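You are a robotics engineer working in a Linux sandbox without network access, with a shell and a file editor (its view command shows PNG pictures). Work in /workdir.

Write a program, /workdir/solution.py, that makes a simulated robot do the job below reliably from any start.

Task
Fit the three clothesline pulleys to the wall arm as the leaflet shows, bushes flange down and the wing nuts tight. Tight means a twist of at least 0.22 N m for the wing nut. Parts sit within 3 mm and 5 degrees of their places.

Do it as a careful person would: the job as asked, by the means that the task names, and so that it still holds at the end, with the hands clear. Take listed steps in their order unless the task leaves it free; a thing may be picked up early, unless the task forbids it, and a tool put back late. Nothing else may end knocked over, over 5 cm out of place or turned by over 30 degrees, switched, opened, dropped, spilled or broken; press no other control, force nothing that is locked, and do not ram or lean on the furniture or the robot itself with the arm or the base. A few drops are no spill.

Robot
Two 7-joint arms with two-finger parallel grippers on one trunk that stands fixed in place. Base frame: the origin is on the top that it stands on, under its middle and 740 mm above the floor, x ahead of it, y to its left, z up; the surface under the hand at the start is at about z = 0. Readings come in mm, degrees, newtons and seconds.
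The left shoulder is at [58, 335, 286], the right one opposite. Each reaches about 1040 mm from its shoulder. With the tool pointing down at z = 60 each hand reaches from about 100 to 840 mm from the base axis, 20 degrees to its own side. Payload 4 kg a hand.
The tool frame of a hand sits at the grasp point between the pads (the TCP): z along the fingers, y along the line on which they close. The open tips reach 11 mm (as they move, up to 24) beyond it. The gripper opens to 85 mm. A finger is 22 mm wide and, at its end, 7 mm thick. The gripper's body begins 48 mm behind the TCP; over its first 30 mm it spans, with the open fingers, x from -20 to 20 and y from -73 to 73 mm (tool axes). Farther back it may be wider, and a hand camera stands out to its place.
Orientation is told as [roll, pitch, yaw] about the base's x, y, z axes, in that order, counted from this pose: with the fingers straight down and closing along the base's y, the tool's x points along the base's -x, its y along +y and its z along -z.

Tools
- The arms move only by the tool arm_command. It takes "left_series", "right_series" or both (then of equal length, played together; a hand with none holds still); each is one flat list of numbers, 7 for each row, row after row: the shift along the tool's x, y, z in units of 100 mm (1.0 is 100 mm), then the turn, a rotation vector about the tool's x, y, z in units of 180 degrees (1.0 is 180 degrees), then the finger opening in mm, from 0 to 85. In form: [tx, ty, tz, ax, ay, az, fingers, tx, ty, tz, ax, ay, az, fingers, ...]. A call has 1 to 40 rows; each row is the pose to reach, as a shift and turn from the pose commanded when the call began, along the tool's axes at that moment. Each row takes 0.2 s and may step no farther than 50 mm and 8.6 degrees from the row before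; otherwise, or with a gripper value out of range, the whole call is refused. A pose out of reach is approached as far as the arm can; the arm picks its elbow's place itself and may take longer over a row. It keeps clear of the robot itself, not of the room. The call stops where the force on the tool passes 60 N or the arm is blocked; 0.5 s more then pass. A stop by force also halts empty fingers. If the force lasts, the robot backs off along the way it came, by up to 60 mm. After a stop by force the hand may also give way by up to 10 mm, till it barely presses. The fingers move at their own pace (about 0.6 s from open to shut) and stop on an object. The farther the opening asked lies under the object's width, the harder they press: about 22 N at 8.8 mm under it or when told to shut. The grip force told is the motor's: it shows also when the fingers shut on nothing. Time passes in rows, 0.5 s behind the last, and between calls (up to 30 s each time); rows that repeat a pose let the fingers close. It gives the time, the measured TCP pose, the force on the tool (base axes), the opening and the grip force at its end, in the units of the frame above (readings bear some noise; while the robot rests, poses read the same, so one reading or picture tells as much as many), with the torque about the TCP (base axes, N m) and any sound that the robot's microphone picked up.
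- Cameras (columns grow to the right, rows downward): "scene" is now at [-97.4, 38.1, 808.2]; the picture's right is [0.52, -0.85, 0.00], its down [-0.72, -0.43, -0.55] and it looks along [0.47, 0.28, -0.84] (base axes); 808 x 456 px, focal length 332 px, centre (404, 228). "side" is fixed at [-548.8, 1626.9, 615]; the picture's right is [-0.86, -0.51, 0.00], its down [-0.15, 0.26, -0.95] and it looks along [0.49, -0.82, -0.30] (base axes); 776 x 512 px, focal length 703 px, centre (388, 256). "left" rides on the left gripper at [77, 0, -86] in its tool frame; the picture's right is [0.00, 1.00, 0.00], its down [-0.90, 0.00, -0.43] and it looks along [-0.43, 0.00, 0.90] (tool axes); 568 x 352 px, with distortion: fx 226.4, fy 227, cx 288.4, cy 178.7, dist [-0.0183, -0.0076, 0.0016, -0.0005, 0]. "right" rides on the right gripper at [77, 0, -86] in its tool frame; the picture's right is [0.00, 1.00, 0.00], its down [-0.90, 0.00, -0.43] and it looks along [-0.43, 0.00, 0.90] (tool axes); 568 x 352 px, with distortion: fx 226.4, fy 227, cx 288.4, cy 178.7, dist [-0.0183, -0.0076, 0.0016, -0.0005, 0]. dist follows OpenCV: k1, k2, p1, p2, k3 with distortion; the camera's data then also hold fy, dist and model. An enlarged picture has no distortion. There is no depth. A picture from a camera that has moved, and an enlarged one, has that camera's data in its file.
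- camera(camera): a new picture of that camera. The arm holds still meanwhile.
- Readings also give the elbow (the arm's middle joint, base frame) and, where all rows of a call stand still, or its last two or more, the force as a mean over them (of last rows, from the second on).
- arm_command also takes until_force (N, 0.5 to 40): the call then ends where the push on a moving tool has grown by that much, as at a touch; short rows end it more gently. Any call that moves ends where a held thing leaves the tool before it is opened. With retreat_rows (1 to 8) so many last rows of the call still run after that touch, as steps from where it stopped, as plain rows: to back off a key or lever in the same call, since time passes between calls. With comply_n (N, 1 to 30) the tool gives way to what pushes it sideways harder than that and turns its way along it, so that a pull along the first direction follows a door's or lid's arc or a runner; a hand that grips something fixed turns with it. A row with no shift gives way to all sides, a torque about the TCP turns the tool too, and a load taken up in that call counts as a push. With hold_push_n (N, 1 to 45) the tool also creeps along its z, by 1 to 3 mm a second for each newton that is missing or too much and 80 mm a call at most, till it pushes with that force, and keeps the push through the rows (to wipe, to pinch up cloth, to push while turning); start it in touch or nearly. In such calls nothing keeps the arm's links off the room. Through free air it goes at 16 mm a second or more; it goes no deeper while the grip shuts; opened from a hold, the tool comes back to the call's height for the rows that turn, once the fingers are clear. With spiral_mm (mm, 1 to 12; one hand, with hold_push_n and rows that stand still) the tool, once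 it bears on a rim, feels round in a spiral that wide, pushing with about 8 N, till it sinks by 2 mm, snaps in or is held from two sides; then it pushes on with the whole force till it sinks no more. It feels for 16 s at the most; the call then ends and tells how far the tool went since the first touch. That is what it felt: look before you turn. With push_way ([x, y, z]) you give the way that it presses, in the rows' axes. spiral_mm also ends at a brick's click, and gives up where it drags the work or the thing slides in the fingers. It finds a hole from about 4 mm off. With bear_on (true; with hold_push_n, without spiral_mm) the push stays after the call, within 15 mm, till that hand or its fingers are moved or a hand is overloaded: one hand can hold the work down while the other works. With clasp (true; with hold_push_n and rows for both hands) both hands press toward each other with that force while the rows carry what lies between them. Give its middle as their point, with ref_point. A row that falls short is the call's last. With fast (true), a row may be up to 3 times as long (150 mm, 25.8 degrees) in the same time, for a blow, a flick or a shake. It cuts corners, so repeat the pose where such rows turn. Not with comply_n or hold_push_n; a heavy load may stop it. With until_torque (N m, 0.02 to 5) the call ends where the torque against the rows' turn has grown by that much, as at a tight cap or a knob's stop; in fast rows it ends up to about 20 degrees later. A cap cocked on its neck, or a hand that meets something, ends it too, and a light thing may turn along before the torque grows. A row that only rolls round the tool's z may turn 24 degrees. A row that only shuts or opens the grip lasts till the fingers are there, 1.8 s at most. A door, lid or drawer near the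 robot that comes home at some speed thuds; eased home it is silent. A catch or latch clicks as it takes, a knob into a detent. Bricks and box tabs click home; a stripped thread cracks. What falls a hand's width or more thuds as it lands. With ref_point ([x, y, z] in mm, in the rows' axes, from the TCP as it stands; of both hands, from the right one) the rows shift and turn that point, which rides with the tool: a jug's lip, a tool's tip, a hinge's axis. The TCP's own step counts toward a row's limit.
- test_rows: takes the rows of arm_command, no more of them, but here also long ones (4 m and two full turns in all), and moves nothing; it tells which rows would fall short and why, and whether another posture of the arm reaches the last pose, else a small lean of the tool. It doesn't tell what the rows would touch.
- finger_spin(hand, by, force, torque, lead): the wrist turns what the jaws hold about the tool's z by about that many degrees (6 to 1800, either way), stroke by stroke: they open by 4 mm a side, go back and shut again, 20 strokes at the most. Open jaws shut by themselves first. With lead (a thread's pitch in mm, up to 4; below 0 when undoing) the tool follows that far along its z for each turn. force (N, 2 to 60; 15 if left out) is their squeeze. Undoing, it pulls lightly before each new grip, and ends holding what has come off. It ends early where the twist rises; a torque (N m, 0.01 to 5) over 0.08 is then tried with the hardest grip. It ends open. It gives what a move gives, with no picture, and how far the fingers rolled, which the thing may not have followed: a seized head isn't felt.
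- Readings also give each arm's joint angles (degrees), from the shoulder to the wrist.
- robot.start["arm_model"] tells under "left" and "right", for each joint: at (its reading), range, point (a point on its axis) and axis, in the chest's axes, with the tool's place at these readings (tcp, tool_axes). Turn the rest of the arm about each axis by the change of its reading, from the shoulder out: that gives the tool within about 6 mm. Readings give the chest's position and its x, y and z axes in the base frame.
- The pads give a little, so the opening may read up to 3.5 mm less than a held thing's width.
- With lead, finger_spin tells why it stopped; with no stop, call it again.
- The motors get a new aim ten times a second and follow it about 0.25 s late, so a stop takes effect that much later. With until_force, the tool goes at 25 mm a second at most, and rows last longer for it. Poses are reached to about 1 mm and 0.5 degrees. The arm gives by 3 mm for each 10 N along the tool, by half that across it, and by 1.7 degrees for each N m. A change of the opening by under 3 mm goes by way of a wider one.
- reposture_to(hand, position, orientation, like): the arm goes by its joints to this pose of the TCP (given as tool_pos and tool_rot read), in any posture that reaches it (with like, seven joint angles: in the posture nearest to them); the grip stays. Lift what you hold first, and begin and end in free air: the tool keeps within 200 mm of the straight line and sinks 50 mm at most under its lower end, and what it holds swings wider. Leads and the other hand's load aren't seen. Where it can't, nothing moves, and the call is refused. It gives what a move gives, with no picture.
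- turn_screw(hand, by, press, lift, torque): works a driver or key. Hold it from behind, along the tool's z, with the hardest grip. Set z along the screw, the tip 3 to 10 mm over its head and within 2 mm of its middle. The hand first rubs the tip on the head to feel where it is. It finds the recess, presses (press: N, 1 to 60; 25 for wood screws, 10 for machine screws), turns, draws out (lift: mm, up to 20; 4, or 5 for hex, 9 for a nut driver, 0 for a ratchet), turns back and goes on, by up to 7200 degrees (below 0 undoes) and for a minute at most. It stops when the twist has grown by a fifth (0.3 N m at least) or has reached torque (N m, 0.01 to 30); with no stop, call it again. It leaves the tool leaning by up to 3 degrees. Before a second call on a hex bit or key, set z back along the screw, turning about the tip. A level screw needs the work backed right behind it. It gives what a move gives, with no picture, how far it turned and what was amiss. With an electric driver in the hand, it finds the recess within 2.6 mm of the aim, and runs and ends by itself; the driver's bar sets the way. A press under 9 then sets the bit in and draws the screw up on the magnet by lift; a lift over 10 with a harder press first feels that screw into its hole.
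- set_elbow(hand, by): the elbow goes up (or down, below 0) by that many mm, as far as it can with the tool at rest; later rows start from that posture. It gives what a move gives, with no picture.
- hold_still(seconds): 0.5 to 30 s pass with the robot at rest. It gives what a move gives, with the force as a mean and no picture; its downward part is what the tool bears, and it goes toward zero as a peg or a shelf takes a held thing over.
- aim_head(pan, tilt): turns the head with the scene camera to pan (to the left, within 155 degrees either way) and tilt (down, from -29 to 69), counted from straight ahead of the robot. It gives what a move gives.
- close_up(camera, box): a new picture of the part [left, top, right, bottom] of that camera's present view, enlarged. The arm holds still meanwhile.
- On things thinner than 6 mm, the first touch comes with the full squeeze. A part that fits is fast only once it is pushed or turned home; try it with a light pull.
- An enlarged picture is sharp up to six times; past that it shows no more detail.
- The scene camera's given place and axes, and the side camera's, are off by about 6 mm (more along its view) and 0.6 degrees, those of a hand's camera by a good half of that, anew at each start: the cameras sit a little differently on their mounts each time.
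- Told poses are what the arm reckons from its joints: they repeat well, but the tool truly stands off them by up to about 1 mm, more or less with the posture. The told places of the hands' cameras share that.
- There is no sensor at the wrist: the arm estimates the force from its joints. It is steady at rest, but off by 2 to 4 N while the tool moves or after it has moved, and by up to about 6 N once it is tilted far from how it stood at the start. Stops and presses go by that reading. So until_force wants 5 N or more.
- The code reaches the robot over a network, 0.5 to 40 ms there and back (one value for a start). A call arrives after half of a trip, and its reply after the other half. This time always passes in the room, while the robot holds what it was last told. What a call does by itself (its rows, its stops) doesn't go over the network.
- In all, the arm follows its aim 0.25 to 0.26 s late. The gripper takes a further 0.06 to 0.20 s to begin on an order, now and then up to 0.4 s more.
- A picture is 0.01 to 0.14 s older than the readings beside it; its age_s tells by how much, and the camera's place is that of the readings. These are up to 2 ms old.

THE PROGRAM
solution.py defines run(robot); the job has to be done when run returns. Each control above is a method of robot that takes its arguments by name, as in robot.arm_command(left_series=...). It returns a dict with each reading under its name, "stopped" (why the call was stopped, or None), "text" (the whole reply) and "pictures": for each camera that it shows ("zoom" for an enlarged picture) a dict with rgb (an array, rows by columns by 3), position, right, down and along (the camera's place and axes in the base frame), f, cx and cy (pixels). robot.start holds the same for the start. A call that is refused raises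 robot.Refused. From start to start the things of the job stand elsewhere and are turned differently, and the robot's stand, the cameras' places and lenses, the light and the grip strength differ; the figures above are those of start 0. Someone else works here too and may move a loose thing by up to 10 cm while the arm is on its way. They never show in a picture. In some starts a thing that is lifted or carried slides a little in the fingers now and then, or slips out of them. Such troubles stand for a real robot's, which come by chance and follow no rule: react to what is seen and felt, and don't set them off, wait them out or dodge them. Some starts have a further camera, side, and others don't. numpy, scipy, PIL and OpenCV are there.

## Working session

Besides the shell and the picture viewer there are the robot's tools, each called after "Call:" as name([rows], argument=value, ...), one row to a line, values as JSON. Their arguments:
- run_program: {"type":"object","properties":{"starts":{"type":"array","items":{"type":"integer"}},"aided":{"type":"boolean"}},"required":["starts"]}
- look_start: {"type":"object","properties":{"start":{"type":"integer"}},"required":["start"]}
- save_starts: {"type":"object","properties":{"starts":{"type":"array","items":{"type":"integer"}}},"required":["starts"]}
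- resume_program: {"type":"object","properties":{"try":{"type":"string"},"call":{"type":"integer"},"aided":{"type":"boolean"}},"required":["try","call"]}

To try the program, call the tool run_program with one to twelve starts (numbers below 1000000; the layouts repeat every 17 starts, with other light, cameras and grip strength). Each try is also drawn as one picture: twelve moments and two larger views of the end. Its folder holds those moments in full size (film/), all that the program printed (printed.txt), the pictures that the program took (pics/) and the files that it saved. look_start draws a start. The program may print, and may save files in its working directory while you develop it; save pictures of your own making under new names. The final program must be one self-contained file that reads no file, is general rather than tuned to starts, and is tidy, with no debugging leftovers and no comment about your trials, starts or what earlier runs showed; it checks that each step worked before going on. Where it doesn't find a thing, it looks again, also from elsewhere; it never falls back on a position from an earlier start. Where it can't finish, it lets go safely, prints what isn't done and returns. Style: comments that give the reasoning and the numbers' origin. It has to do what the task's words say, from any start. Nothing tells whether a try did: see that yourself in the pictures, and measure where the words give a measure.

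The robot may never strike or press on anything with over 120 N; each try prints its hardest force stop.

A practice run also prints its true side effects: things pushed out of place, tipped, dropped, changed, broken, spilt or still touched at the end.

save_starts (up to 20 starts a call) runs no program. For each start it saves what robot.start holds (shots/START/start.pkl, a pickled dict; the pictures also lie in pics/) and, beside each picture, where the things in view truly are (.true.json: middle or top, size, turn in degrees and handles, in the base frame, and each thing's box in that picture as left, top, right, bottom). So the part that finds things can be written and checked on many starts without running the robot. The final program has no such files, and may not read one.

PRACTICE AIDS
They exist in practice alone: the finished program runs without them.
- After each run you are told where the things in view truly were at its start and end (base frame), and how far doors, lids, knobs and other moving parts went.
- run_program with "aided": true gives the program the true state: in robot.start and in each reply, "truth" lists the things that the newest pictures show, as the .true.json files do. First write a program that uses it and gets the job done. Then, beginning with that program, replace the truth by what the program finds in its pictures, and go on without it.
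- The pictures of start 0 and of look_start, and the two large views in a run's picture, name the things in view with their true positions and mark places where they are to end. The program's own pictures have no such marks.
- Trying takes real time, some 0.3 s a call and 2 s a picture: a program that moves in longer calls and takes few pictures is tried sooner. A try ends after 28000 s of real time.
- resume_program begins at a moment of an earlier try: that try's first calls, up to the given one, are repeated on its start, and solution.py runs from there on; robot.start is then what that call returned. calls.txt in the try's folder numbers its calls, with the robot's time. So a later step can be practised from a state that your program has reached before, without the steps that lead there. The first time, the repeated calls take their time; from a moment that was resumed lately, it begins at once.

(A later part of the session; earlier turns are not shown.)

View /workdir/tmp/show.png

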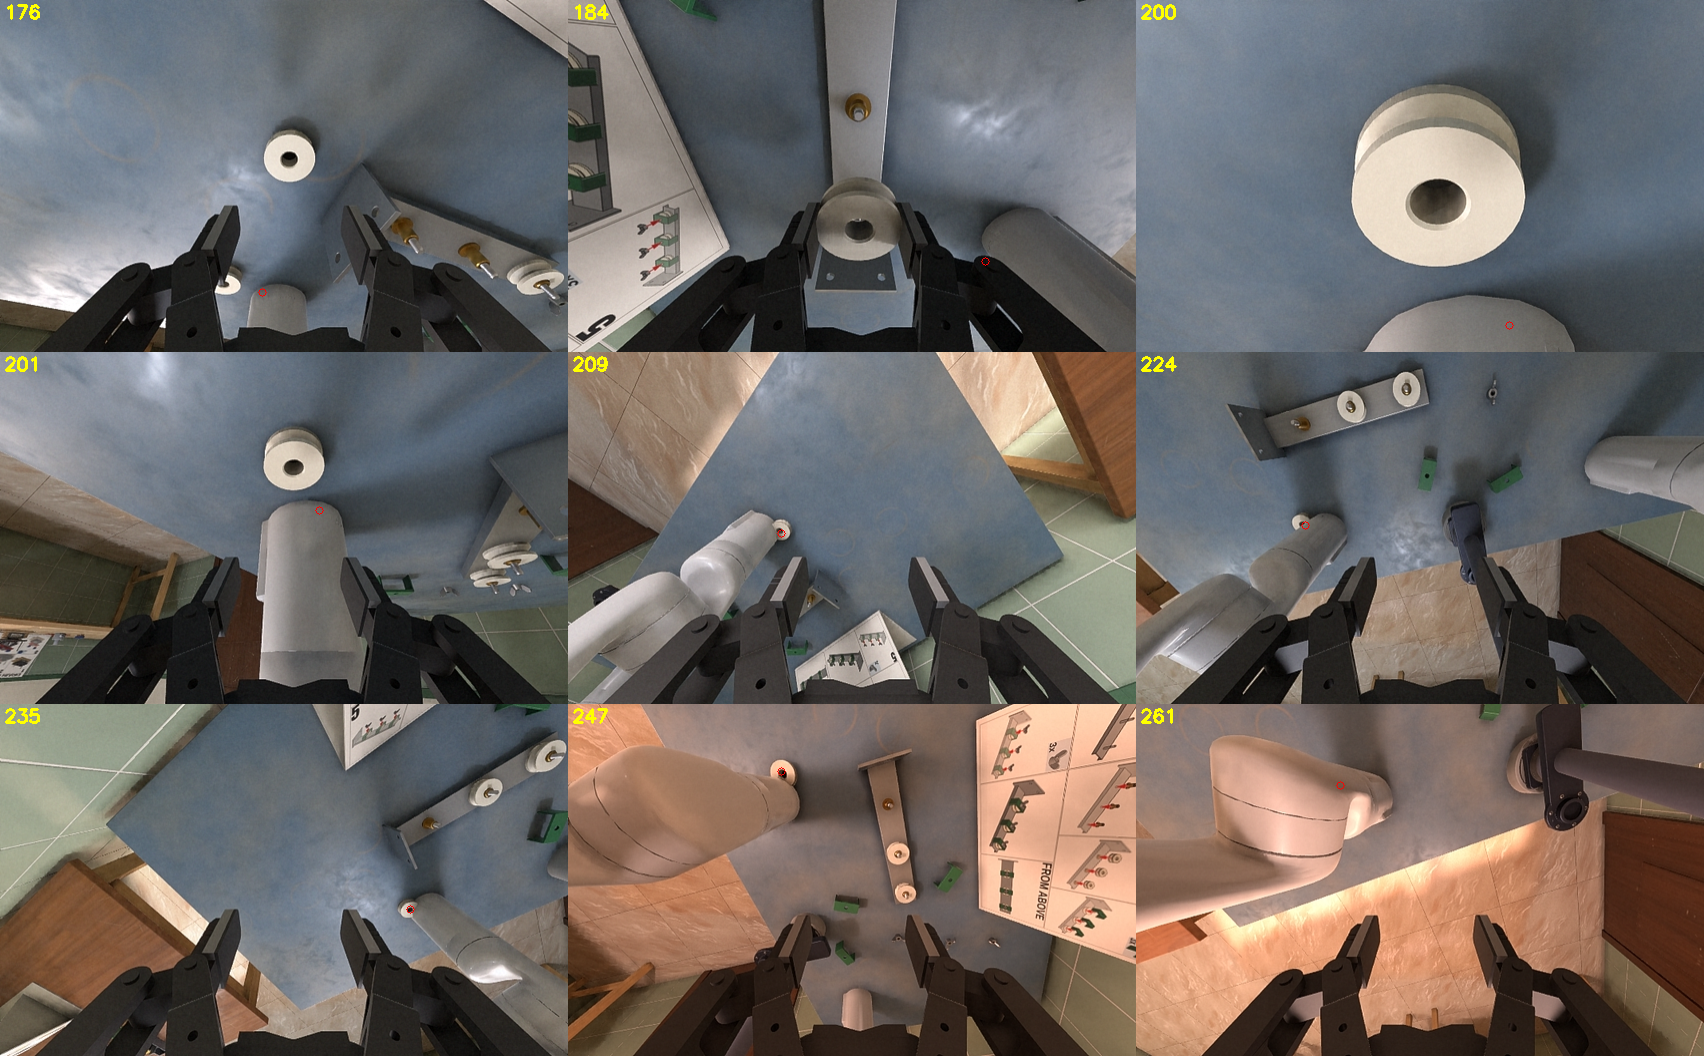

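```bash
cd /workdir && cat src/*.py | cmp - solution.py && cmp solution.py tmp/final_021.py && wc -l src/*.py && ls
```

```text
   121 src/10_geometry.py
   159 src/20_shapes.py
   242 src/30_vision.py
   116 src/40_body.py
   238 src/50_world.py
   190 src/60_robot.py
   239 src/70_moves.py
   176 src/75_finding.py
   305 src/80_survey.py
   477 src/90_job.py
  2263 total
__pycache__
dev
pics
runs
shots
solution.py
src
start0
tmp
```

```bash
cd /workdir && cat src/10_geometry.py src/20_shapes.py src/40_body.py
```

```text
"""Fits three clothesline pulleys to the wall arm, in the leaflet's order.

Each stud gets a bush (flange down), a sheave, a guard and a wing nut, which is run down and
tightened by hand. The head finds table, leaflet and wall arm roughly. All else is measured with
the hands' cameras, by fitting the edges of solid models to enlarged pictures.

The job is a loop over a record of where things are. Each step looks before it acts and checks
its result. If one goes wrong, as when a part has been moved or has slipped out, the record is
put right by looking again, and the next step is chosen from that.
"""

import itertools
from collections import namedtuple
from contextlib import suppress
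from dataclasses import dataclass, field, replace
from functools import lru_cache, partial

import cv2
import numpy as np
from scipy.optimize import least_squares, linear_sum_assignment
from scipy.sparse.csgraph import dijkstra
from scipy.spatial.distance import cdist
from scipy.spatial.transform import Rotation

# ---------------------------------------------------------------------------
# Frames. A pose is a 4 x 4 matrix; lengths are in mm and angles in degrees.
# ---------------------------------------------------------------------------

X, Y, Z = np.eye(3)
FINGERS_DOWN = np.diag([-1.0, 1.0, -1.0])  # the tool's axes at roll = pitch = yaw = 0


def frame(position=(0, 0, 0), axes=None):
    pose = np.eye(4)
    pose[:3, 3] = position
    if axes is not None:
        pose[:3, :3] = axes
    return pose


def turn(vector):
    """The rotation matrix of a rotation vector."""
    return Rotation.from_rotvec(vector, degrees=True).as_matrix()


def turn_of(axes):
    """The rotation vector of a rotation matrix."""
    return Rotation.from_matrix(axes).as_rotvec(degrees=True)


def apply(pose, points):
    return np.asarray(points, float) @ pose[:3, :3].T + pose[:3, 3]


def inverse(pose):
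    return frame(-pose[:3, :3].T @ pose[:3, 3], pose[:3, :3].T)


def shifted(pose, by):
    return frame(pose[:3, 3] + by, pose[:3, :3])


def upright(x, y, z=0.0, yaw=0.0):
    return frame((x, y, z), turn(yaw * Z))


def turned_about(pose, pivot, vector):
    """The pose after a turn about an axis through the pivot."""
    rotation = turn(vector)
    return frame(pivot - rotation @ pivot, rotation) @ pose


def levelled(pose):
    """The pose with its z set upright by the shortest turn."""
    axis = unit(np.cross(pose[:3, 2], Z))
    return turned_about(pose, pose[:3, 3], axis * tilt(pose))


def tilt(pose):
    return angle_between(pose[:3, 2], Z)


def heading(vector):
    return np.degrees(np.arctan2(vector[1], vector[0]))


def angle_between(a, b):
    return np.degrees(np.arccos(np.clip(unit(a) @ unit(b), -1, 1)))


def wrapped(angle, period=360.0):
    return (angle + period / 2) % period - period / 2


def length(vectors):
    return np.linalg.norm(vectors, axis=-1)


def unit(vectors):
    return vectors / np.maximum(length(vectors)[..., None], 1e-9)


def apart(a, b):
    """The distance between two poses as seen from above."""
    return length(a[:2, 3] - b[:2, 3])


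def span(half, step):
    """Steps from -half to half, with 0 among them."""
    count = int(round(half / step))
    return np.arange(-count, count + 1) * step


def grid(step, *half_vectors):
    """All vectors, step apart, within plus and minus each of the given ones."""
    points = np.zeros((1, 3))
    for half in half_vectors:
        points = (points[:, None] + span(length(half), step)[:, None] * unit(half)).reshape(-1, 3)
    return points


# ---------------------------------------------------------------------------
# Solid models of the things, for fitting their edges to pictures.
# ---------------------------------------------------------------------------


def in_polygon(polygon, a, b):
    inside = np.zeros(a.shape, bool)
    for (a0, b0), (a1, b1) in zip(polygon, np.roll(polygon, -1, 0)):
        if b0 != b1:
            inside ^= ((b0 > b) != (b1 > b)) & (a < a0 + (b - b0) * (a1 - a0) / (b1 - b0))
    return inside


def line_points(start, end, spacing):
    """Points along a line and its direction at each."""
    count = max(1, int(length(end - start) / spacing))
    share = (np.arange(count)[:, None] + 0.5) / count
    return start + (end - start) * share, np.tile(unit(end - start), (count, 1))


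class Turned:
    """A body turned about z, from its (radius, height) profile, outer side rising."""

    def __init__(self, profile, spacing=1.0):
        self.profile = np.array(profile, float)
        self.spacing = spacing
        self.corners = np.array([turn(angle * Z) @ (r, 0, z) for r, z in profile for angle in range(0, 360, 15)])

    def contains(self, points):
        return in_polygon(self.profile, length(points[..., :2]), points[..., 2])

    def edges(self, eye):
        for (r, z), (next_r, next_z) in zip(self.profile, np.roll(self.profile, -1, 0)):
            angle = np.linspace(0, 2 * np.pi, int(2 * np.pi * r / self.spacing), endpoint=False)
            outward = np.c_[np.cos(angle), np.sin(angle), 0 * angle]
            yield outward * r + z * Z, np.cross(Z, outward)
            if next_z - z > 2:
                # The outline of a cone lies where its tangent plane holds the eye.
                cosine = (r + (next_r - r) * (eye[2] - z) / (next_z - z)) / length(eye[:2])
                if abs(cosine) < 1:
                    for side in (-1, 1):
                        way = turn((heading(eye) + side * np.degrees(np.arccos(cosine))) * Z) @ X
                        yield line_points(way * r + z * Z, way * next_r + next_z * Z, self.spacing)


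class Slab:
    """A convex (y, z) outline drawn out along x, with its edges rounded by a radius."""

    def __init__(self, outline, x_range, rounding=0.0, spacing=1.0):
        self.outline = np.array(outline, float)
        self.x_range = x_range
        self.rounding = rounding
        self.spacing = spacing
        corners = np.c_[np.zeros(len(outline)), self.outline]
        sides = list(zip(corners, np.roll(corners, -1, 0)))
        normals = [unit(np.cross(b - a, X)) for a, b in sides]
        normals = [n * np.sign(n @ (a - corners.mean(0))) for n, (a, _) in zip(normals, sides)]
        low, high = x_range[0] * X, x_range[1] * X
        self.corners = np.vstack([corners + low, corners + high])
        self.creases = []  # the ends of each edge and the normals of its two faces
        for k, (a, b) in enumerate(sides):
            self.creases += [(a + low, b + low, normals[k], -X), (a + high, b + high, normals[k], X),
                             (a + low, a + high, normals[k], normals[k - 1])]

    def contains(self, points):
        # The core alone counts, or the slab would hide its own rounded outline.
        margin = self.rounding / 2
        inside = (points[..., 0] > self.x_range[0] + margin) & (points[..., 0] < self.x_range[1] - margin)
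        for start, _, normal, _ in self.creases[::3]:
            inside &= (points - start) @ normal < -margin
        return inside

    def edges(self, eye):
        for start, end, first, second in self.creases:
            sight = eye - (start + end) / 2
            faces_seen = int(sight @ first > 0) + int(sight @ second > 0)
            # A rounded edge is sharp in a picture only where it is the outline.
            if faces_seen == 1 or (faces_seen == 2 and not self.rounding):
                outward = unit(np.cross(end - start, sight))
                outward *= np.sign(outward @ (first + second))
                inset = self.rounding * (outward - (first + second) / (1 + first @ second))
                trim = unit(end - start) * self.rounding
                yield line_points(start + trim + inset, end - trim + inset, self.spacing)


def block(x_range, y_range, z_range, **options):
    (y0, y1), (z0, z1) = y_range, z_range
    return Slab([(y0, z0), (y1, z0), (y1, z1), (y0, z1)], x_range, **options)


class Shape:
    """Solids that make up one thing, each of them hiding the others' edges."""

    def __init__(self, *solids, bore=0.0):
        self.solids = solids
        self.bore = bore  # the radius of a hole along z through all of them
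        self.corners = np.vstack([solid.corners for solid in solids])
        self.radius = length(self.corners[:, :2]).max()
        self.middle = (self.corners.min(0) + self.corners.max(0)) / 2

    def contains(self, points):
        return np.any([solid.contains(points) for solid in self.solids], 0) & (length(points[..., :2]) >= self.bore)

    def filling(self):
        """Points that fill the shape, 1.3 mm apart."""
        points = self.middle + grid(1.3, *np.diag(np.ptp(self.corners, axis=0) / 2))
        return points[self.contains(points)]

    def hides(self, points, eye):
        # Sight lines are sampled finely next to the point and coarsely farther off.
        steps = np.geomspace(0.5, 110, 64)[:, None]
        return self.contains(points[:, None] + unit(eye - points)[:, None] * steps).any(1)

    def edges(self, eye):
        pieces = [piece for solid in self.solids for piece in solid.edges(eye)]
        points, tangents = (np.vstack(column) for column in zip(*pieces))
        seen = ~self.hides(points, eye)
        return points[seen], tangents[seen]


class Placed:
    """A shape at a pose, as one solid of a greater shape."""

    def __init__(self, shape, pose):
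        self.shape, self.pose = shape, pose
        self.corners = apply(pose, shape.corners)

    def contains(self, points):
        return self.shape.contains(apply(inverse(self.pose), points))

    def edges(self, eye):
        points, tangents = self.shape.edges(apply(inverse(self.pose), eye))
        yield apply(self.pose, points[::4]), tangents[::4] @ self.pose[:3, :3].T


# All sizes below were measured on enlarged pictures of the things. Each part's frame has
# its origin under its bore and z along the bore; a guard's legs and a nut's wings lie along y.
BUSH = Shape(Turned([(4.4, 0), (12, 0), (12, 3), (7.5, 3), (7.5, 23), (6.5, 24), (4.4, 24)]))
SHEAVE = Shape(Turned([(7.9, 1.2), (9.1, 0), (24, 0), (24, 4), (19, 9), (24, 14), (24, 18),
                       (9.1, 18), (7.9, 16.8)], spacing=1.5))
GUARD = Shape(block((-13.9, 13.9), (-31, 31), (31.4, 36)),
              block((-13.6, 13.6), (-31.2, -27.7), (0, 34), rounding=1.0),
              block((-13.6, 13.6), (27.7, 31.2), (0, 34), rounding=1.0),
              Turned([(4.77, 36)], spacing=0.4), Turned([(4.77, 31.4)], spacing=0.4), bore=4.77)
WING = [(6, 10.9), (7, 3), (12.7, 3.6), (20.4, 13.9), (19.9, 17.9), (18.6, 21.3), (12.2, 21.1)]
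NUT = Shape(Turned([(4.3, 0), (9.55, 0), (7.86, 11), (4.3, 11)], spacing=0.6),
            Slab(WING, (-2, 2), rounding=0.7),
            Slab([(-y, z) for y, z in WING], (-2, 2), rounding=0.7))

# The wall arm's frame lies on the table under the middle stud, x away from the wall plate.
STUD_X = (-105.0, 0.0, 105.0)
DECK_Z, STUD_TOP_Z = 16.0, 55.0
WALL_ARM = Shape(block((-180, 140), (-27, 27), (0, DECK_Z), spacing=4),
                 block((-185, -180), (-45, 45), (0, 80), spacing=4))
# A stud is plain up to z = 39.5 and bright above, where its thread is.
STUD = Shape(Turned([(0, DECK_Z), (3.9, DECK_Z), (3.9, 39.5), (3.9, 53.5), (2.8, STUD_TOP_Z),
                     (0, STUD_TOP_Z)], spacing=0.6))


# ---------------------------------------------------------------------------
# The robot's body: joint angles for a pose, and the room that an arm takes up.
# ---------------------------------------------------------------------------

# From robot.start["arm_model"], without the joints' sideways offsets of about 10 mm. That is
# close enough to judge reach and clearance; the robot itself finds the exact angles.
SHOULDERS = {"left": np.array([60.0, 330.0, 286.0]), "right": np.array([60.0, -330.0, 286.0])}
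UPPER_ARM, FOREARM, WRIST_TO_TCP = 420.8, 314.3, 309.5
JOINT_SENSE = {"left": np.array([-1, 1, 1, 1, 1, 1, 1]), "right": np.array([1, 1, -1, 1, -1, 1, -1])}
# Well inside the joints' ranges, so that the small moves at a pose meet no limit.
JOINTS_LOW = np.array([-160, -100, -150, 22, -150, 12, -145])
JOINTS_HIGH = np.array([160, 100, 150, 142, 150, 110, 145])
PAD_HALF_WIDTH, FINGER_THICKNESS = 11.0, 7.0
FINGER_SPARE = 14.0  # the fingers open this much wider than what they take or leave
LINK_BALLS = 16  # so many of an arm's balls stand for its two long links; the hand's follow


def frames(positions, axes):
    poses = np.tile(np.eye(4), (len(positions), 1, 1))
    poses[:, :3, 3], poses[:, :3, :3] = positions, axes
    return poses


def swing(about_z, about_y):
    return Rotation.from_euler("ZY", np.c_[about_z, about_y], degrees=True).as_matrix()


def bearings(vectors):
    """The two angles of the swing that turns z onto each unit vector."""
    return heading(vectors.T), np.degrees(np.arccos(np.clip(vectors[:, 2], -1, 1)))


def arm_at(hand, joints):
    """The elbow's places and the tool's poses for rows of joint angles."""
    angle = (joints * JOINT_SENSE[hand]).T
    upper = swing(angle[0], angle[1])
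    fore = upper @ swing(angle[2], angle[3])
    tool = fore @ swing(angle[4], angle[5]) @ swing(angle[6] + 180, 0 * angle[6])
    elbows = SHOULDERS[hand] + UPPER_ARM * upper[:, :, 2]
    return elbows, frames(elbows + FOREARM * fore[:, :, 2] + WRIST_TO_TCP * tool[:, :, 2], tool)


def joints_for(hand, poses, swivel=0.0):
    """Joint angles for each tool pose, with the elbow swung by swivel from straight up."""
    reach = poses[:, :3, 3] - WRIST_TO_TCP * poses[:, :3, 2] - SHOULDERS[hand]
    distance, way = length(reach)[:, None], unit(reach)
    along = np.clip((UPPER_ARM ** 2 - FOREARM ** 2 + distance ** 2) / (2 * distance), -UPPER_ARM, UPPER_ARM)
    up = unit(Z - way * way[:, 2:])
    aside = np.cos(np.radians(swivel)) * up + np.sin(np.radians(swivel)) * np.cross(way, up)
    elbows = way * along + aside * np.sqrt(UPPER_ARM ** 2 - along ** 2)
    angles, axes = [], np.eye(3)[None]
    for link in (unit(elbows), unit(reach - elbows), poses[:, :3, 2]):
        angles += bearings((link[:, None] @ axes)[:, 0])
        if len(angles) == 2:
            # An elbow behind the shoulder leans back, rather than the arm turning round.
            behind = (elbows[:, :2] * way[:, :2]).sum(1) < 0
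            angles = [wrapped(angles[0] + 180 * behind), np.where(behind, -angles[1], angles[1])]
        axes = axes @ swing(*angles[-2:])
    angles.append(heading(-(poses[:, None, :3, 0] @ axes)[:, 0].T))
    return np.transpose(angles) * JOINT_SENSE[hand]


def joint_room(joints):
    """How far the joint that is nearest to a limit is from it; below 0 if it is beyond."""
    return np.minimum(joints - JOINTS_LOW, JOINTS_HIGH - joints).min(-1)


def tip_reach(opening):
    """How far the finger tips stand beyond the TCP: 11 mm when open, 24 when shut.

    Between these they move on the arc of their links, which are 57 mm long.
    """
    return 11 + (np.sqrt(57.15 ** 2 - (opening / 2 - 4.9) ** 2) - 43) * 13 / 14.1


def balls_along(start, end, radius):
    """Balls (x, y, z, radius) that fill a rod."""
    count = 2 + int(length(np.subtract(end, start)) / radius)
    return np.c_[np.linspace(start, end, count), np.full(count, radius)]


@lru_cache(64)
def hand_balls(opening):
    """The hand in its tool frame: the told sizes, and beyond them what the cameras show."""
    tip, gap = tip_reach(opening), opening / 2
    rods = [((0, 0, -85), (0, 0, -140), 40), ((0, 0, -170), (0, 0, -WRIST_TO_TCP), 48),
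            ((76, 0, -92), (45, 0, -125), 24), ((-38, 0, -88), (-38, 0, -120), 22),
            ((55, -28, -175), (55, 28, -175), 26)]
    for side in (-1, 1):
        rods += [((-7, side * (gap + 4), tip - z), (7, side * (gap + 4), tip - z), 4) for z in (4, 11)]
        rods += [((-5, side * (gap + 6), tip - z), (5, side * (gap + 6), tip - z), 7) for z in (21, 32)]
        rods += [((0, side * (gap + 12), tip - 48), (0, side * (36 + gap * 0.4), -72), 17)]
    return np.vstack([balls_along(*rod) for rod in rods])


def arm_balls(hand, elbows, poses, carried):
    """For each posture, the balls of both long links and those carried in the tool's frame."""
    share = np.linspace(0, 1, LINK_BALLS // 2)[:, None]
    wrists = poses[:, :3, 3] - WRIST_TO_TCP * poses[:, :3, 2]
    links = [a[:, None] + (b - a)[:, None] * share for a, b in ((SHOULDERS[hand][None], elbows), (elbows, wrists))]
    tool = carried[:, :3] @ poses[:, :3, :3].transpose(0, 2, 1) + poses[:, None, :3, 3]
    radii = np.r_[np.full(LINK_BALLS, 54.0), carried[:, 3]]
    return np.dstack([np.hstack(links + [tool]), np.tile(radii, (len(poses), 1))])


def pedestal_balls(hand):
    return balls_along(SHOULDERS[hand] * (1, 1, 0), SHOULDERS[hand], 52)


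# The mast stands at the origin on a round foot with a bracket, and leans back to the head.
MAST_BALLS = np.vstack([balls_along((0, 0, 0), (0, 0, 40), 56), balls_along((-100, 0, 85), (62, 0, 85), 32),
                        balls_along((-15, 0, 100), (-170, 0, 760), 28), [(-165, 0, 850, 100)]])
TRUNK_BALLS = np.vstack([MAST_BALLS, *map(pedestal_balls, SHOULDERS)])
NO_BALLS = np.zeros((0, 4))
```

```bash
cd /workdir && cat src/30_vision.py src/50_world.py
```

```text
# ---------------------------------------------------------------------------
# Fitting a model to a picture: a coarse search on a grid, then least squares.
# ---------------------------------------------------------------------------


def shrunk(image, by):
    return cv2.resize(image, None, fx=1 / by, fy=1 / by, interpolation=cv2.INTER_AREA)


class Sight:
    """What a camera takes in from a pose (x right, y down, z along the view)."""

    def __init__(self, pose, f, centre, size):
        self.pose, self.f, self.centre, self.size = pose, f, centre, size
        self.eye = pose[:3, 3]
        self.blocked = np.zeros(size[::-1], np.uint8)
        self.scale = f / self.eye[2]  # pixels per mm, about, on the table

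    def depth(self, points):
        return (points - self.eye) @ self.pose[:3, 2]

    def pixels_per_mm(self, points):
        return self.f / np.maximum(self.depth(points), 1.0)

    def project(self, points):
        return (points - self.eye) @ self.pose[:3, :2] * self.pixels_per_mm(points)[..., None] + self.centre

    def on_level(self, pixels, z):
        """Where the sight lines of these pixels come down to the height z."""
        local = (np.asarray(pixels, float) - self.centre) / self.f
        rays = local @ self.pose[:3, :2].T + self.pose[:3, 2]
        return self.eye + rays * (z - self.eye[2]) / np.minimum(rays[..., 2:], -1e-3)

    def shows(self, pixels, margin=0.0):
        return np.all((pixels >= margin) & (pixels <= self.size - 1 - margin), -1)

    def sees(self, points, margin=0.0):
        """Whether the points, and margin mm round them, are in the picture and not blocked."""
        free = cv2.distanceTransform(np.pad(1 - self.blocked, 1), cv2.DIST_L2, 3)
        column, row = np.clip(self.project(points).round() + 1, 0, self.size + 1).astype(int).T
        return free[row, column].T > margin * self.pixels_per_mm(points)

    def block(self, points):
        """Marks what the hull of these points covers as not to be looked at."""
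        ahead = points[self.depth(points) > 10]
        if len(ahead) > 2:
            cv2.fillConvexPoly(self.blocked, cv2.convexHull(self.project(ahead).round().astype(np.int32)), 1)

    def block_balls(self, balls, margin):
        # The balls' outlines are widened by a sixth, to fill the notches between them.
        balls = balls[length(balls[:, :3] - self.eye) > 1.5 * balls[:, 3]]
        rays = unit(balls[:, None, :3] - self.eye)
        across = unit(np.cross(rays, self.pose[:3, 1]))
        angles = np.linspace(0, 2 * np.pi, 12, endpoint=False)[:, None]
        rings = across * np.cos(angles) + np.cross(rays, across) * np.sin(angles)
        for outline in balls[:, None, :3] + rings * (balls[:, None, 3:] * 7 / 6 + margin):
            self.block(outline)


class View(Sight):
    """An undistorted picture. mounting is the camera's true pose, seen from its told one."""

    def __init__(self, picture, mounting=np.eye(4)):
        self.rgb = picture["rgb"]
        axes = np.c_[picture["right"], picture["down"], picture["along"]]
        self.told = frame(picture["position"], Rotation.from_matrix(axes).as_matrix())
        centre = np.array([picture["cx"], picture["cy"]]) - 0.5  # as an array index
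        super().__init__(self.told @ mounting, picture["f"], centre, np.array(self.rgb.shape[1::-1]))
        # The root evens out the strength of edges between light and shade.
        self.tone = 16 * np.sqrt(self.rgb.astype(np.float32) + 8)
        self.smooth = cv2.GaussianBlur(self.tone, (0, 0), 1.0)
        self.heeded = np.ones(self.blocked.shape, np.float32)  # edges elsewhere give no support
        self.fields = {}

    def levels(self):
        """The logarithms of red, green and blue: shade and colour cast only add to these."""
        return np.log(cv2.GaussianBlur(self.rgb.astype(np.float32), (0, 0), 0.8) + 8)

    def sample(self, image, points):
        """The image's values at rows of points; NaN where these are not seen."""
        image = np.where(self.blocked, np.nan, image).astype(np.float32)
        return cv2.remap(image, self.project(points).astype(np.float32), None, cv2.INTER_LINEAR, borderValue=np.nan)

    def normals(self, points, tangents):
        """The pixels of edge points and the normals of their edges in the picture."""
        pixels = self.project(points)
        along = unit(self.project(points + 0.1 * tangents) - pixels)
        return pixels, np.stack([-along[..., 1], along[..., 0]], -1)

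    def edge_field(self, coarseness):
        """The way edges run at each pixel, as cosine and sine of twice their normal's angle.

        Any clear edge counts about 1, so that glare and shadow weigh no more than a faint
        outline. The picture is shrunk by about the coarseness, which is returned as well.
        """
        shrink = 2 ** (max(0, round(2 * np.log2(coarseness))) / 2)
        if shrink not in self.fields:
            small = cv2.GaussianBlur(shrunk(self.tone, shrink), (0, 0), 0.7)
            gx, gy = (cv2.Sobel(small, cv2.CV_32F, *order, scale=1 / 8) for order in ((1, 0), (0, 1)))
            xx, yy, xy = (gx * gx).sum(2), (gy * gy).sum(2), (gx * gy).sum(2)
            # 4 tone steps a pixel is a few times the cameras' grain.
            weight = shrunk(self.heeded * (1 - self.blocked), shrink) / (xx + yy + 4.0 ** 2)
            self.fields[shrink] = np.pad(np.dstack([(xx - yy) * weight, 2 * xy * weight]), ((1, 1), (1, 1), (0, 0)))
        return self.fields[shrink], shrink

    def support(self, points, tangents, shifts, coarseness):
        """How well the picture bears out these edges (0 to 1), for each shift of them."""
        edges, shrink = self.edge_field(coarseness)
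        _, normal = self.normals(points, tangents)
        wanted = np.c_[normal[:, 0] ** 2 - normal[:, 1] ** 2, 2 * normal[:, 0] * normal[:, 1]]
        pixels = (self.project(points + shifts[:, None]) + 0.5) / shrink + 0.5
        found = cv2.remap(edges, pixels.astype(np.float32), None, cv2.INTER_LINEAR)
        # Each way that edges run counts about the same, or any long line would bear out much.
        weight = 1 / (0.1 + (wanted @ wanted.T > 0.8).mean(1))
        return (found * wanted).sum(2) @ weight / weight.sum()

    def nearest_edges(self, pixels, normals, reach):
        """The offset along each normal to the likeliest edge, and how clear that is (0 to 1)."""
        offsets = span(reach + 1, 0.5)
        line = pixels[:, None] + normals[:, None] * offsets[:, None]
        beside = np.c_[-normals[:, 1], normals[:, 0]][:, None]
        tone = sum(cv2.remap(self.smooth, (line + k * beside).astype(np.float32), None, cv2.INTER_LINEAR)
                   for k in (-1.5, 0, 1.5)) / 3
        slope = length(tone[:, 2:] - tone[:, :-2])
        before, here, after = slope[:, :-2], slope[:, 1:-1], slope[:, 2:]
        offsets = offsets[2:-2]
        clearness = here ** 2 / (here ** 2 + 5.0 ** 2) * ((here >= before) & (here >= after))
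        best = np.arange(len(pixels)), (clearness * np.exp(-0.7 * (offsets / reach) ** 2)).argmax(1)
        bend = np.minimum(before[best] - 2 * here[best] + after[best], -1e-6)
        peak = offsets[best[1]] + 0.25 * np.clip((before[best] - after[best]) / bend, -1, 1)
        return peak, clearness[best] * self.shows(pixels, reach + 2)


def edges_in_view(view, shape, pose, screens=()):
    """The shape's edges (in its own frame) that none of the (shape, pose) screens hides."""
    points, tangents = shape.edges(apply(inverse(pose), view.eye))
    seen = view.sees(apply(pose, points))
    for screen, place in screens:
        back = inverse(place)
        seen &= ~screen.hides(apply(back @ pose, points), apply(back, view.eye))
    return points[seen], tangents[seen]


def search(view, shape, poses, shifts, step, screens=()):
    """Tries each pose at all shifts, which lie step apart; returns its best (support, pose), best first."""
    found = [(0.0, poses[len(poses) // 2])]
    for pose in poses:
        points, tangents = edges_in_view(view, shape, pose, screens)
        if len(points) < 10:
            continue
        keep = slice(None, None, 1 + len(points) // 250)
        support = view.support(apply(pose, points[keep]), tangents[keep] @ pose[:3, :3].T, shifts,
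                               0.6 * step * view.pixels_per_mm(pose[:3, 3]))
        found.append((support.max(), shifted(pose, shifts[support.argmax()])))
    return sorted(found, key=lambda entry: -entry[0])


def best_fit(fits):
    return max(fits, key=lambda entry: entry[0], default=(0.0, None))


def refine(view, shape, pose, leeway, screens=(), axes=np.eye(3), reach=0.8):
    """Draws the shape's edges onto the picture's; returns (support, pose).

    leeway holds the expected errors of the given pose: three shifts and three turns in axes.
    reach is how far off (mm) an edge is first looked for.
    """
    def moved(change):
        return frame(pose[:3, 3] + axes @ change[:3], turn(axes @ change[3:]) @ pose[:3, :3])

    change = np.zeros(6)
    scale = view.pixels_per_mm(pose[:3, 3])
    for share in (1.0, 0.7, 0.5, 0.3, 0.2):
        pixel_reach = max(2.0, reach * scale * share)
        now = moved(change)
        points, tangents = edges_in_view(view, shape, now, screens)
        if len(points) < 10:
            return 0.0, pose
        pixels, normals = view.normals(apply(now, points), tangents @ now[:3, :3].T)
        offsets, clearness = view.nearest_edges(pixels, normals, pixel_reach)
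        targets = pixels + normals * offsets[:, None]

        def misses(trial):
            return ((view.project(apply(moved(trial), points)) - targets) * normals).sum(1)

        for _ in range(4):
            miss = misses(change)
            slopes = np.stack([(misses(change + 0.01 * k) - miss) / 0.01 for k in np.eye(6)], 1)
            # Neighbours err together, so all points count as 20 measurements of 0.3 pixels.
            weight = clearness / (1 + (3 * miss / pixel_reach) ** 2) * 20 / len(points) / 0.3 ** 2
            firmness = 1 / np.square(leeway)
            change = change - np.linalg.solve(slopes.T * weight @ slopes + np.diag(firmness),
                                              slopes.T @ (weight * miss) + firmness * change)
    now = moved(change)
    support = view.support(apply(now, points), tangents @ now[:3, :3].T, np.zeros((1, 3)), 0.2 * scale)
    return support[0], now


def locate(view, shape, pose, shifts, leeway, turns=(), screens=(), axes=np.eye(3)):
    """Finds the shape within plus and minus the shift and turn vectors; returns (support, pose)."""
    def search_round(pose, shifts, turns, step):
        vectors = grid(np.degrees(1.5 * step / shape.radius), *turns)
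        poses = [turned_about(pose, apply(pose, shape.middle), vector) for vector in vectors]
        return search(view, shape, poses, grid(step, *shifts), step, screens)

    # Any coarser, and the shape's edges would blur into each other and into its shadow.
    step = max(min(length(shifts[0]) / 8, shape.radius / 14), 1 / view.pixels_per_mm(pose[:3, 3]))
    near_shifts = [unit(half) * step * 4 / 3 for half in shifts]
    near_turns = [unit(half) * np.degrees(step / shape.radius) for half in turns]
    _, pose = best_fit(search_round(rough, near_shifts, near_turns, step / 3)[0]
                       for _, rough in search_round(pose, shifts, turns, step)[:3])
    return refine(view, shape, pose, leeway, screens, axes, reach=max(0.8, step * 2 / 3))


def find_outline(view, image, outline, contrast, yaws, places, band):
    """Finds a flat outline within which the image is higher by about the contrast than outside.

    It is tried at all yaws and places, by points that lie band mm to either side of it.
    Returns (score from -1 to 1, pose).
    """
    sides = list(zip(outline, np.roll(outline, -1, 0)))
    spacing = sum(length(b - a) for a, b in sides) / 64
    points, tangents = (np.vstack(column) for column in zip(*[line_points(a, b, spacing) for a, b in sides]))
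    outward = np.cross(tangents, unit(np.cross(outline[1] - outline[0], outline[2] - outline[1])))

    def best_of(yaws, places, band):
        found = []
        for yaw in yaws:
            inner, outer = (view.sample(image, (points + side * band * outward) @ turn(yaw * Z).T + places[:, None])
                            for side in (-1, 1))
            scores = np.nansum(np.clip((inner - outer) / contrast, -1, 1), 1) / len(points)
            found.append((scores.max(), yaw, places[scores.argmax()]))
        return best_fit(found)

    score, yaw, place = best_of(yaws, places, band)
    for share in (1 / 2, 1 / 4):
        step, yaw_step = band * share / 2, (yaws[1] - yaws[0]) * share / 2
        score, yaw, place = best_of(yaw + span(6 * yaw_step, yaw_step), place + grid(step, 6 * step * X, 6 * step * Y),
                                    max(band * share, 2 / view.pixels_per_mm(place)))
    return score, upright(*place, yaw)


# ---------------------------------------------------------------------------
# What is known of the things on the table, and how near the robot comes to them.
# ---------------------------------------------------------------------------


# A way to hold a part: its width across the pads, the points between them that they should
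# cover, the turn of the line on which they close from the part's y, and the height in the
# part's frame that the fingers stay above.
Hold = namedtuple("Hold", "width touch yaw floor_z", defaults=(0, -np.inf))
TIP_GAP = 1.2  # the tool stands off its told pose by up to 1 mm


@dataclass(frozen=True, eq=False)
class Kind:
    name: str
    shape: Shape
    half: tuple      # the half sizes of its footprint along x and y, inside the rounding
    rounding: float
    height: float
    period: float    # the turn about its bore that leaves it the same; 0 if it is round
    seat_z: float    # the height of its base when it has been put on its stud
    holds: tuple     # the first is the usual one, the others serve where it lies awkwardly
    rests: tuple     # its axes as it can lie on a table: upright, on its side, and in other ways
    slack: float     # set down with up to this tilt, it rocks onto its base

    def yaws(self):
        """The turns about its bore that leave it the same."""
        return np.arange(0, 360, self.period or 15)

    def radius(self):
        return np.hypot(*self.half) + self.rounding

    def turns(self, angle):
        """The turn about the upright that a search has to cover."""
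        return [angle * Z] if self.period else []

    def lying(self, axes, place, level=0.0):
        """Its pose with these axes, with its lowest point on the level and its middle over the place."""
        return frame((*(place - axes @ self.shape.middle)[:2], level - (self.shape.corners @ axes[2]).min()), axes)

    def balls(self):
        radius = min(self.half) + self.rounding
        end = Y * (max(self.half) + self.rounding - radius)
        return np.vstack([balls_along(z * Z - end, z * Z + end, radius)
                          for z in (min(radius, self.height / 2), max(self.height - radius, self.height / 2))])

    def grip(self, hold, lean, ups=(Z,)):
        """The load of a hand that leans about its closing line; None if the pads would miss it.

        ups are the directions, in the part's frame, that point up where it is taken and left:
        the finger tips keep TIP_GAP off the table there, and the rest of the hand must clear it too.
        Short of that the pads cover the hold's points as well as may be. They reach up to 12 mm
        past them, so that a part that slides in the fingers is still held.
        """
        axes = turn(hold.yaw * Z) @ turn(lean * Y) @ FINGERS_DOWN
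        offsets = grid(0.5, 14 * X, 20 * Z)
        tips = np.mean(hold.touch, 0) + offsets @ axes.T
        outside = (hold.width + FINGER_SPARE) / 2 + FINGER_THICKNESS
        fingers = np.array(list(itertools.product((-PAD_HALF_WIDTH, PAD_HALF_WIDTH), (-outside, outside), (0, -35))))
        corners = tips[:, None] + fingers @ axes.T
        allowed = corners[..., 2].min(1) >= hold.floor_z
        tables = [(up, (self.shape.corners @ up).min()) for up in ups]
        for up, level in tables:
            allowed &= (corners @ up).min(1) >= level + TIP_GAP - 1e-6
        x, _, z = np.moveaxis((hold.touch - tips[:, None]) @ axes, -1, 0)
        cover = np.clip(np.minimum(1.4 * (PAD_HALF_WIDTH - np.abs(x)), -z), 0, 12).mean(1) * allowed
        best = np.argmax(cover - 0.02 * length(offsets))
        tool = frame(tips[best] - tip_reach(hold.width) * axes[:, 2], axes)
        hand = hand_balls(hold.width + FINGER_SPARE)
        clear = all((apply(tool, hand[:, :3]) @ up - hand[:, 3]).min() > level + 0.5 for up, level in tables)
        return Load(self, inverse(tool), hold.width) if clear and cover[best] >= 1.5 else None


def on_bore(*heights):
    return np.outer(heights, Z)


def tipped(angle, roll=0):
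    """The axes of a part that is rolled about its bore and then tipped over."""
    return turn(angle * Y) @ turn(roll * Z)


# The flange lies on the deck and the sheave on the flange (3 mm); the guard's plate lies on the
# bush (24 mm). A nut first rests on the stud's chamfer. A bush is held by its barrel or flange,
# a sheave by both rims, a guard by its legs or across its plate, and a nut by its wing tips or
# hub. The rests are the faces of each shape's hull on which it would not topple, and the slack
# is 0.6 of the tilt at which it would.
BUSHES = Kind("bush", BUSH, (0, 0), 12, 24, 0, DECK_Z,
              (Hold(15, on_bore(13, 18, 23), floor_z=5), Hold(24, on_bore(1.5))),
              (tipped(0), tipped(103), tipped(180)), 30)
SHEAVES = Kind("sheave", SHEAVE, (0, 0), 24, 18, 0, DECK_Z + 3,
               (Hold(48, on_bore(3, 16)),),
               (tipped(0), tipped(90)), 40)
GUARDS = Kind("guard", GUARD, (14, 31.5), 0, 36, 180, DECK_Z + 24 - 31.4,
              (Hold(63, grid(8, 8 * X, 8 * Z) * (0.6, 1, 1) + 26 * Z), Hold(28, grid(5, 5 * Y) + 33 * Z, yaw=90)),
              (tipped(0), tipped(90), tipped(180), tipped(90, 90)), 16)
NUTS = Kind("wing nut", NUT, (0, 11), 10, 22, 180, STUD_TOP_Z - 2.5,
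            (Hold(41, on_bore(14, 18)), Hold(18, on_bore(4, 9), yaw=90)),
            (tipped(0), tipped(120), tipped(99, 10), tipped(99, -10), tipped(49, 90)), 30)
KINDS = (BUSHES, SHEAVES, GUARDS, NUTS)  # in the leaflet's order
NUT_TIGHT_Z = GUARDS.seat_z + GUARDS.height
PITCH = 1.25  # of the M8 studs

TABLE_HALF = (400, 700)
# The leaflet's board leans back by 145 mm over its height of 262 mm; its prop ends at 193 mm.
LEAFLET_HALF_WIDTH, LEAFLET_TOP, LEAFLET_DEPTH = 210, np.array([145.0, 0.0, 262.0]), 193
# Nothing that lies on the table, wherever it may be put, is higher than the wall plate.
CLUTTER_Z = 82
# How far off a camera may place a thing, from its told errors and its distance to the table.
HEAD_ERROR, HAND_ERROR = 45.0, 10.0


@dataclass(eq=False)
class Part:
    kind: Kind
    pose: np.ndarray

    def middle(self):
        return apply(self.pose, self.kind.shape.middle)

    def stands(self):
        """Whether it stands upright on the table."""
        return tilt(self.pose) < 1 and self.pose[2, 3] < 1

    def screen(self):
        return self.kind.shape, self.pose

    def solid(self):
        (x, y), kind = self.kind.half, self.kind
        return solid(self.pose, (-x, x), (-y, y), (0, kind.height), kind.rounding)


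@dataclass(eq=False)
class Load(Part):
    """A part in a hand, with its pose in the tool's frame."""
    width: float  # across the pads

    def opening(self):
        return self.width + FINGER_SPARE


Solid = namedtuple("Solid", "pose half rounding")  # a box, widened all round its z by the rounding


def solid(pose, x_range, y_range, z_range, rounding=0.0):
    low, high = np.transpose([x_range, y_range, z_range])
    return Solid(pose @ frame((low + high) / 2), (high - low) / 2, rounding)


def points_in(box, margin=0.0):
    shares = np.array(list(itertools.product(np.linspace(-1, 1, 4), repeat=3)))
    return apply(box.pose, shares * (box.half + (box.rounding, box.rounding, 0) + margin))


def gaps(balls, solids):
    """The distance from each ball to the nearest solid; below 0 where it is in one."""
    nearest = np.full(balls.shape[:-1], np.inf)
    for box in solids:
        x, y, z = np.moveaxis(np.abs(apply(inverse(box.pose), balls[..., :3])) - box.half, -1, 0)
        nearest = np.minimum(nearest, corner_gap(corner_gap(x, y) - box.rounding, z))
    return nearest - balls[..., 3]


def corner_gap(a, b):
    return np.hypot(np.maximum(a, 0), np.maximum(b, 0)) + np.minimum(np.maximum(a, b), 0)


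def ball_gaps(balls, others):
    """The distance from each ball to the nearest of the other balls."""
    distances = cdist(balls[..., :3].reshape(-1, 3), others[:, :3]) - others[:, 3]
    return distances.min(1, initial=np.inf).reshape(balls.shape[:-1]) - balls[..., 3]


@dataclass
class World:
    table: np.ndarray = None    # its middle, with x toward the wall behind the leaflet
    leaflet: np.ndarray = None  # the middle of its lower edge, with x toward its back
    doubt: float = HEAD_ERROR   # how far off the leaflet may be
    wall_arm: np.ndarray = None
    wall_arm_sure: bool = False
    slid: np.ndarray = field(default_factory=lambda: 0 * X)  # how far the robot has moved the wall arm
    loose: list = field(default_factory=list)
    fitted: tuple = field(default_factory=lambda: ([], [], []))  # each stud's parts, in its frame
    unchecked: set = field(default_factory=set)                  # studs that may hold one part more
    tight: set = field(default_factory=set)

    def stud(self, index, z=0.0):
        return self.wall_arm @ frame((STUD_X[index], 0, z))

    def stud_through(self, part):
        """The stud that the part is on, or None."""
        return next((index for index in range(3) if apart(self.stud(index), part.pose) < 10), None)

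    def stack(self, index):
        return [Part(part.kind, self.stud(index) @ part.pose) for part in self.fitted[index]]

    def stacks(self):
        return [part for index in range(3) for part in self.stack(index)]

    def assembly(self):
        """The shape of the wall arm with all that is fitted to it."""
        return Shape(*WALL_ARM.solids, *[Placed(part.kind.shape, shifted(part.pose, x * X))
                                         for x, parts in zip(STUD_X, self.fitted) for part in parts])

    def next_kind(self, index):
        return KINDS[len(self.fitted[index])]

    def lacking(self, kind):
        return [index for index, parts in enumerate(self.fitted) if len(parts) <= KINDS.index(kind)]

    def of_kind(self, kind):
        return [part for part in self.loose if part.kind is kind]

    def leaflet_solids(self, margin=0.0):
        wide = (-LEAFLET_HALF_WIDTH - margin, LEAFLET_HALF_WIDTH + margin)
        board = self.leaflet @ frame(axes=turn(Y * angle_between(LEAFLET_TOP, Z)))
        return [solid(board, (-margin, 20), wide, (-margin, length(LEAFLET_TOP) + margin)),
                solid(self.leaflet, (LEAFLET_TOP[0] / 2, LEAFLET_DEPTH + margin), wide, (0, LEAFLET_TOP[2] / 2))]

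    def room_solids(self):
        """The leaflet, and the walls along the table's back and its right end."""
        far, (deep, wide) = 2000, np.subtract(TABLE_HALF, HEAD_ERROR)
        return self.leaflet_solids(self.doubt) + [solid(self.table, (deep, far), (-far, far), (0, far)),
                                                  solid(self.table, (-far, far), (-far, -wide), (0, far))]

    def wall_arm_solids(self, but_stud=None):
        """The deck first, then all that rises above it."""
        solids = [solid(self.wall_arm, (-180, 140), (-27, 27), (0, DECK_Z)),
                  solid(self.wall_arm, (-185, -180), (-45, 45), (0, 80))]
        for index in set(range(3)) - {but_stud}:
            solids += [solid(self.stud(index), (0, 0), (0, 0), (0, STUD_TOP_Z), 4)]
            solids += [part.solid() for part in self.stack(index)]
        return solids

    def clutter_solids(self, but_part=None, but_stud=None):
        return self.wall_arm_solids(but_stud) + [part.solid() for part in self.loose if part is not but_part]
```

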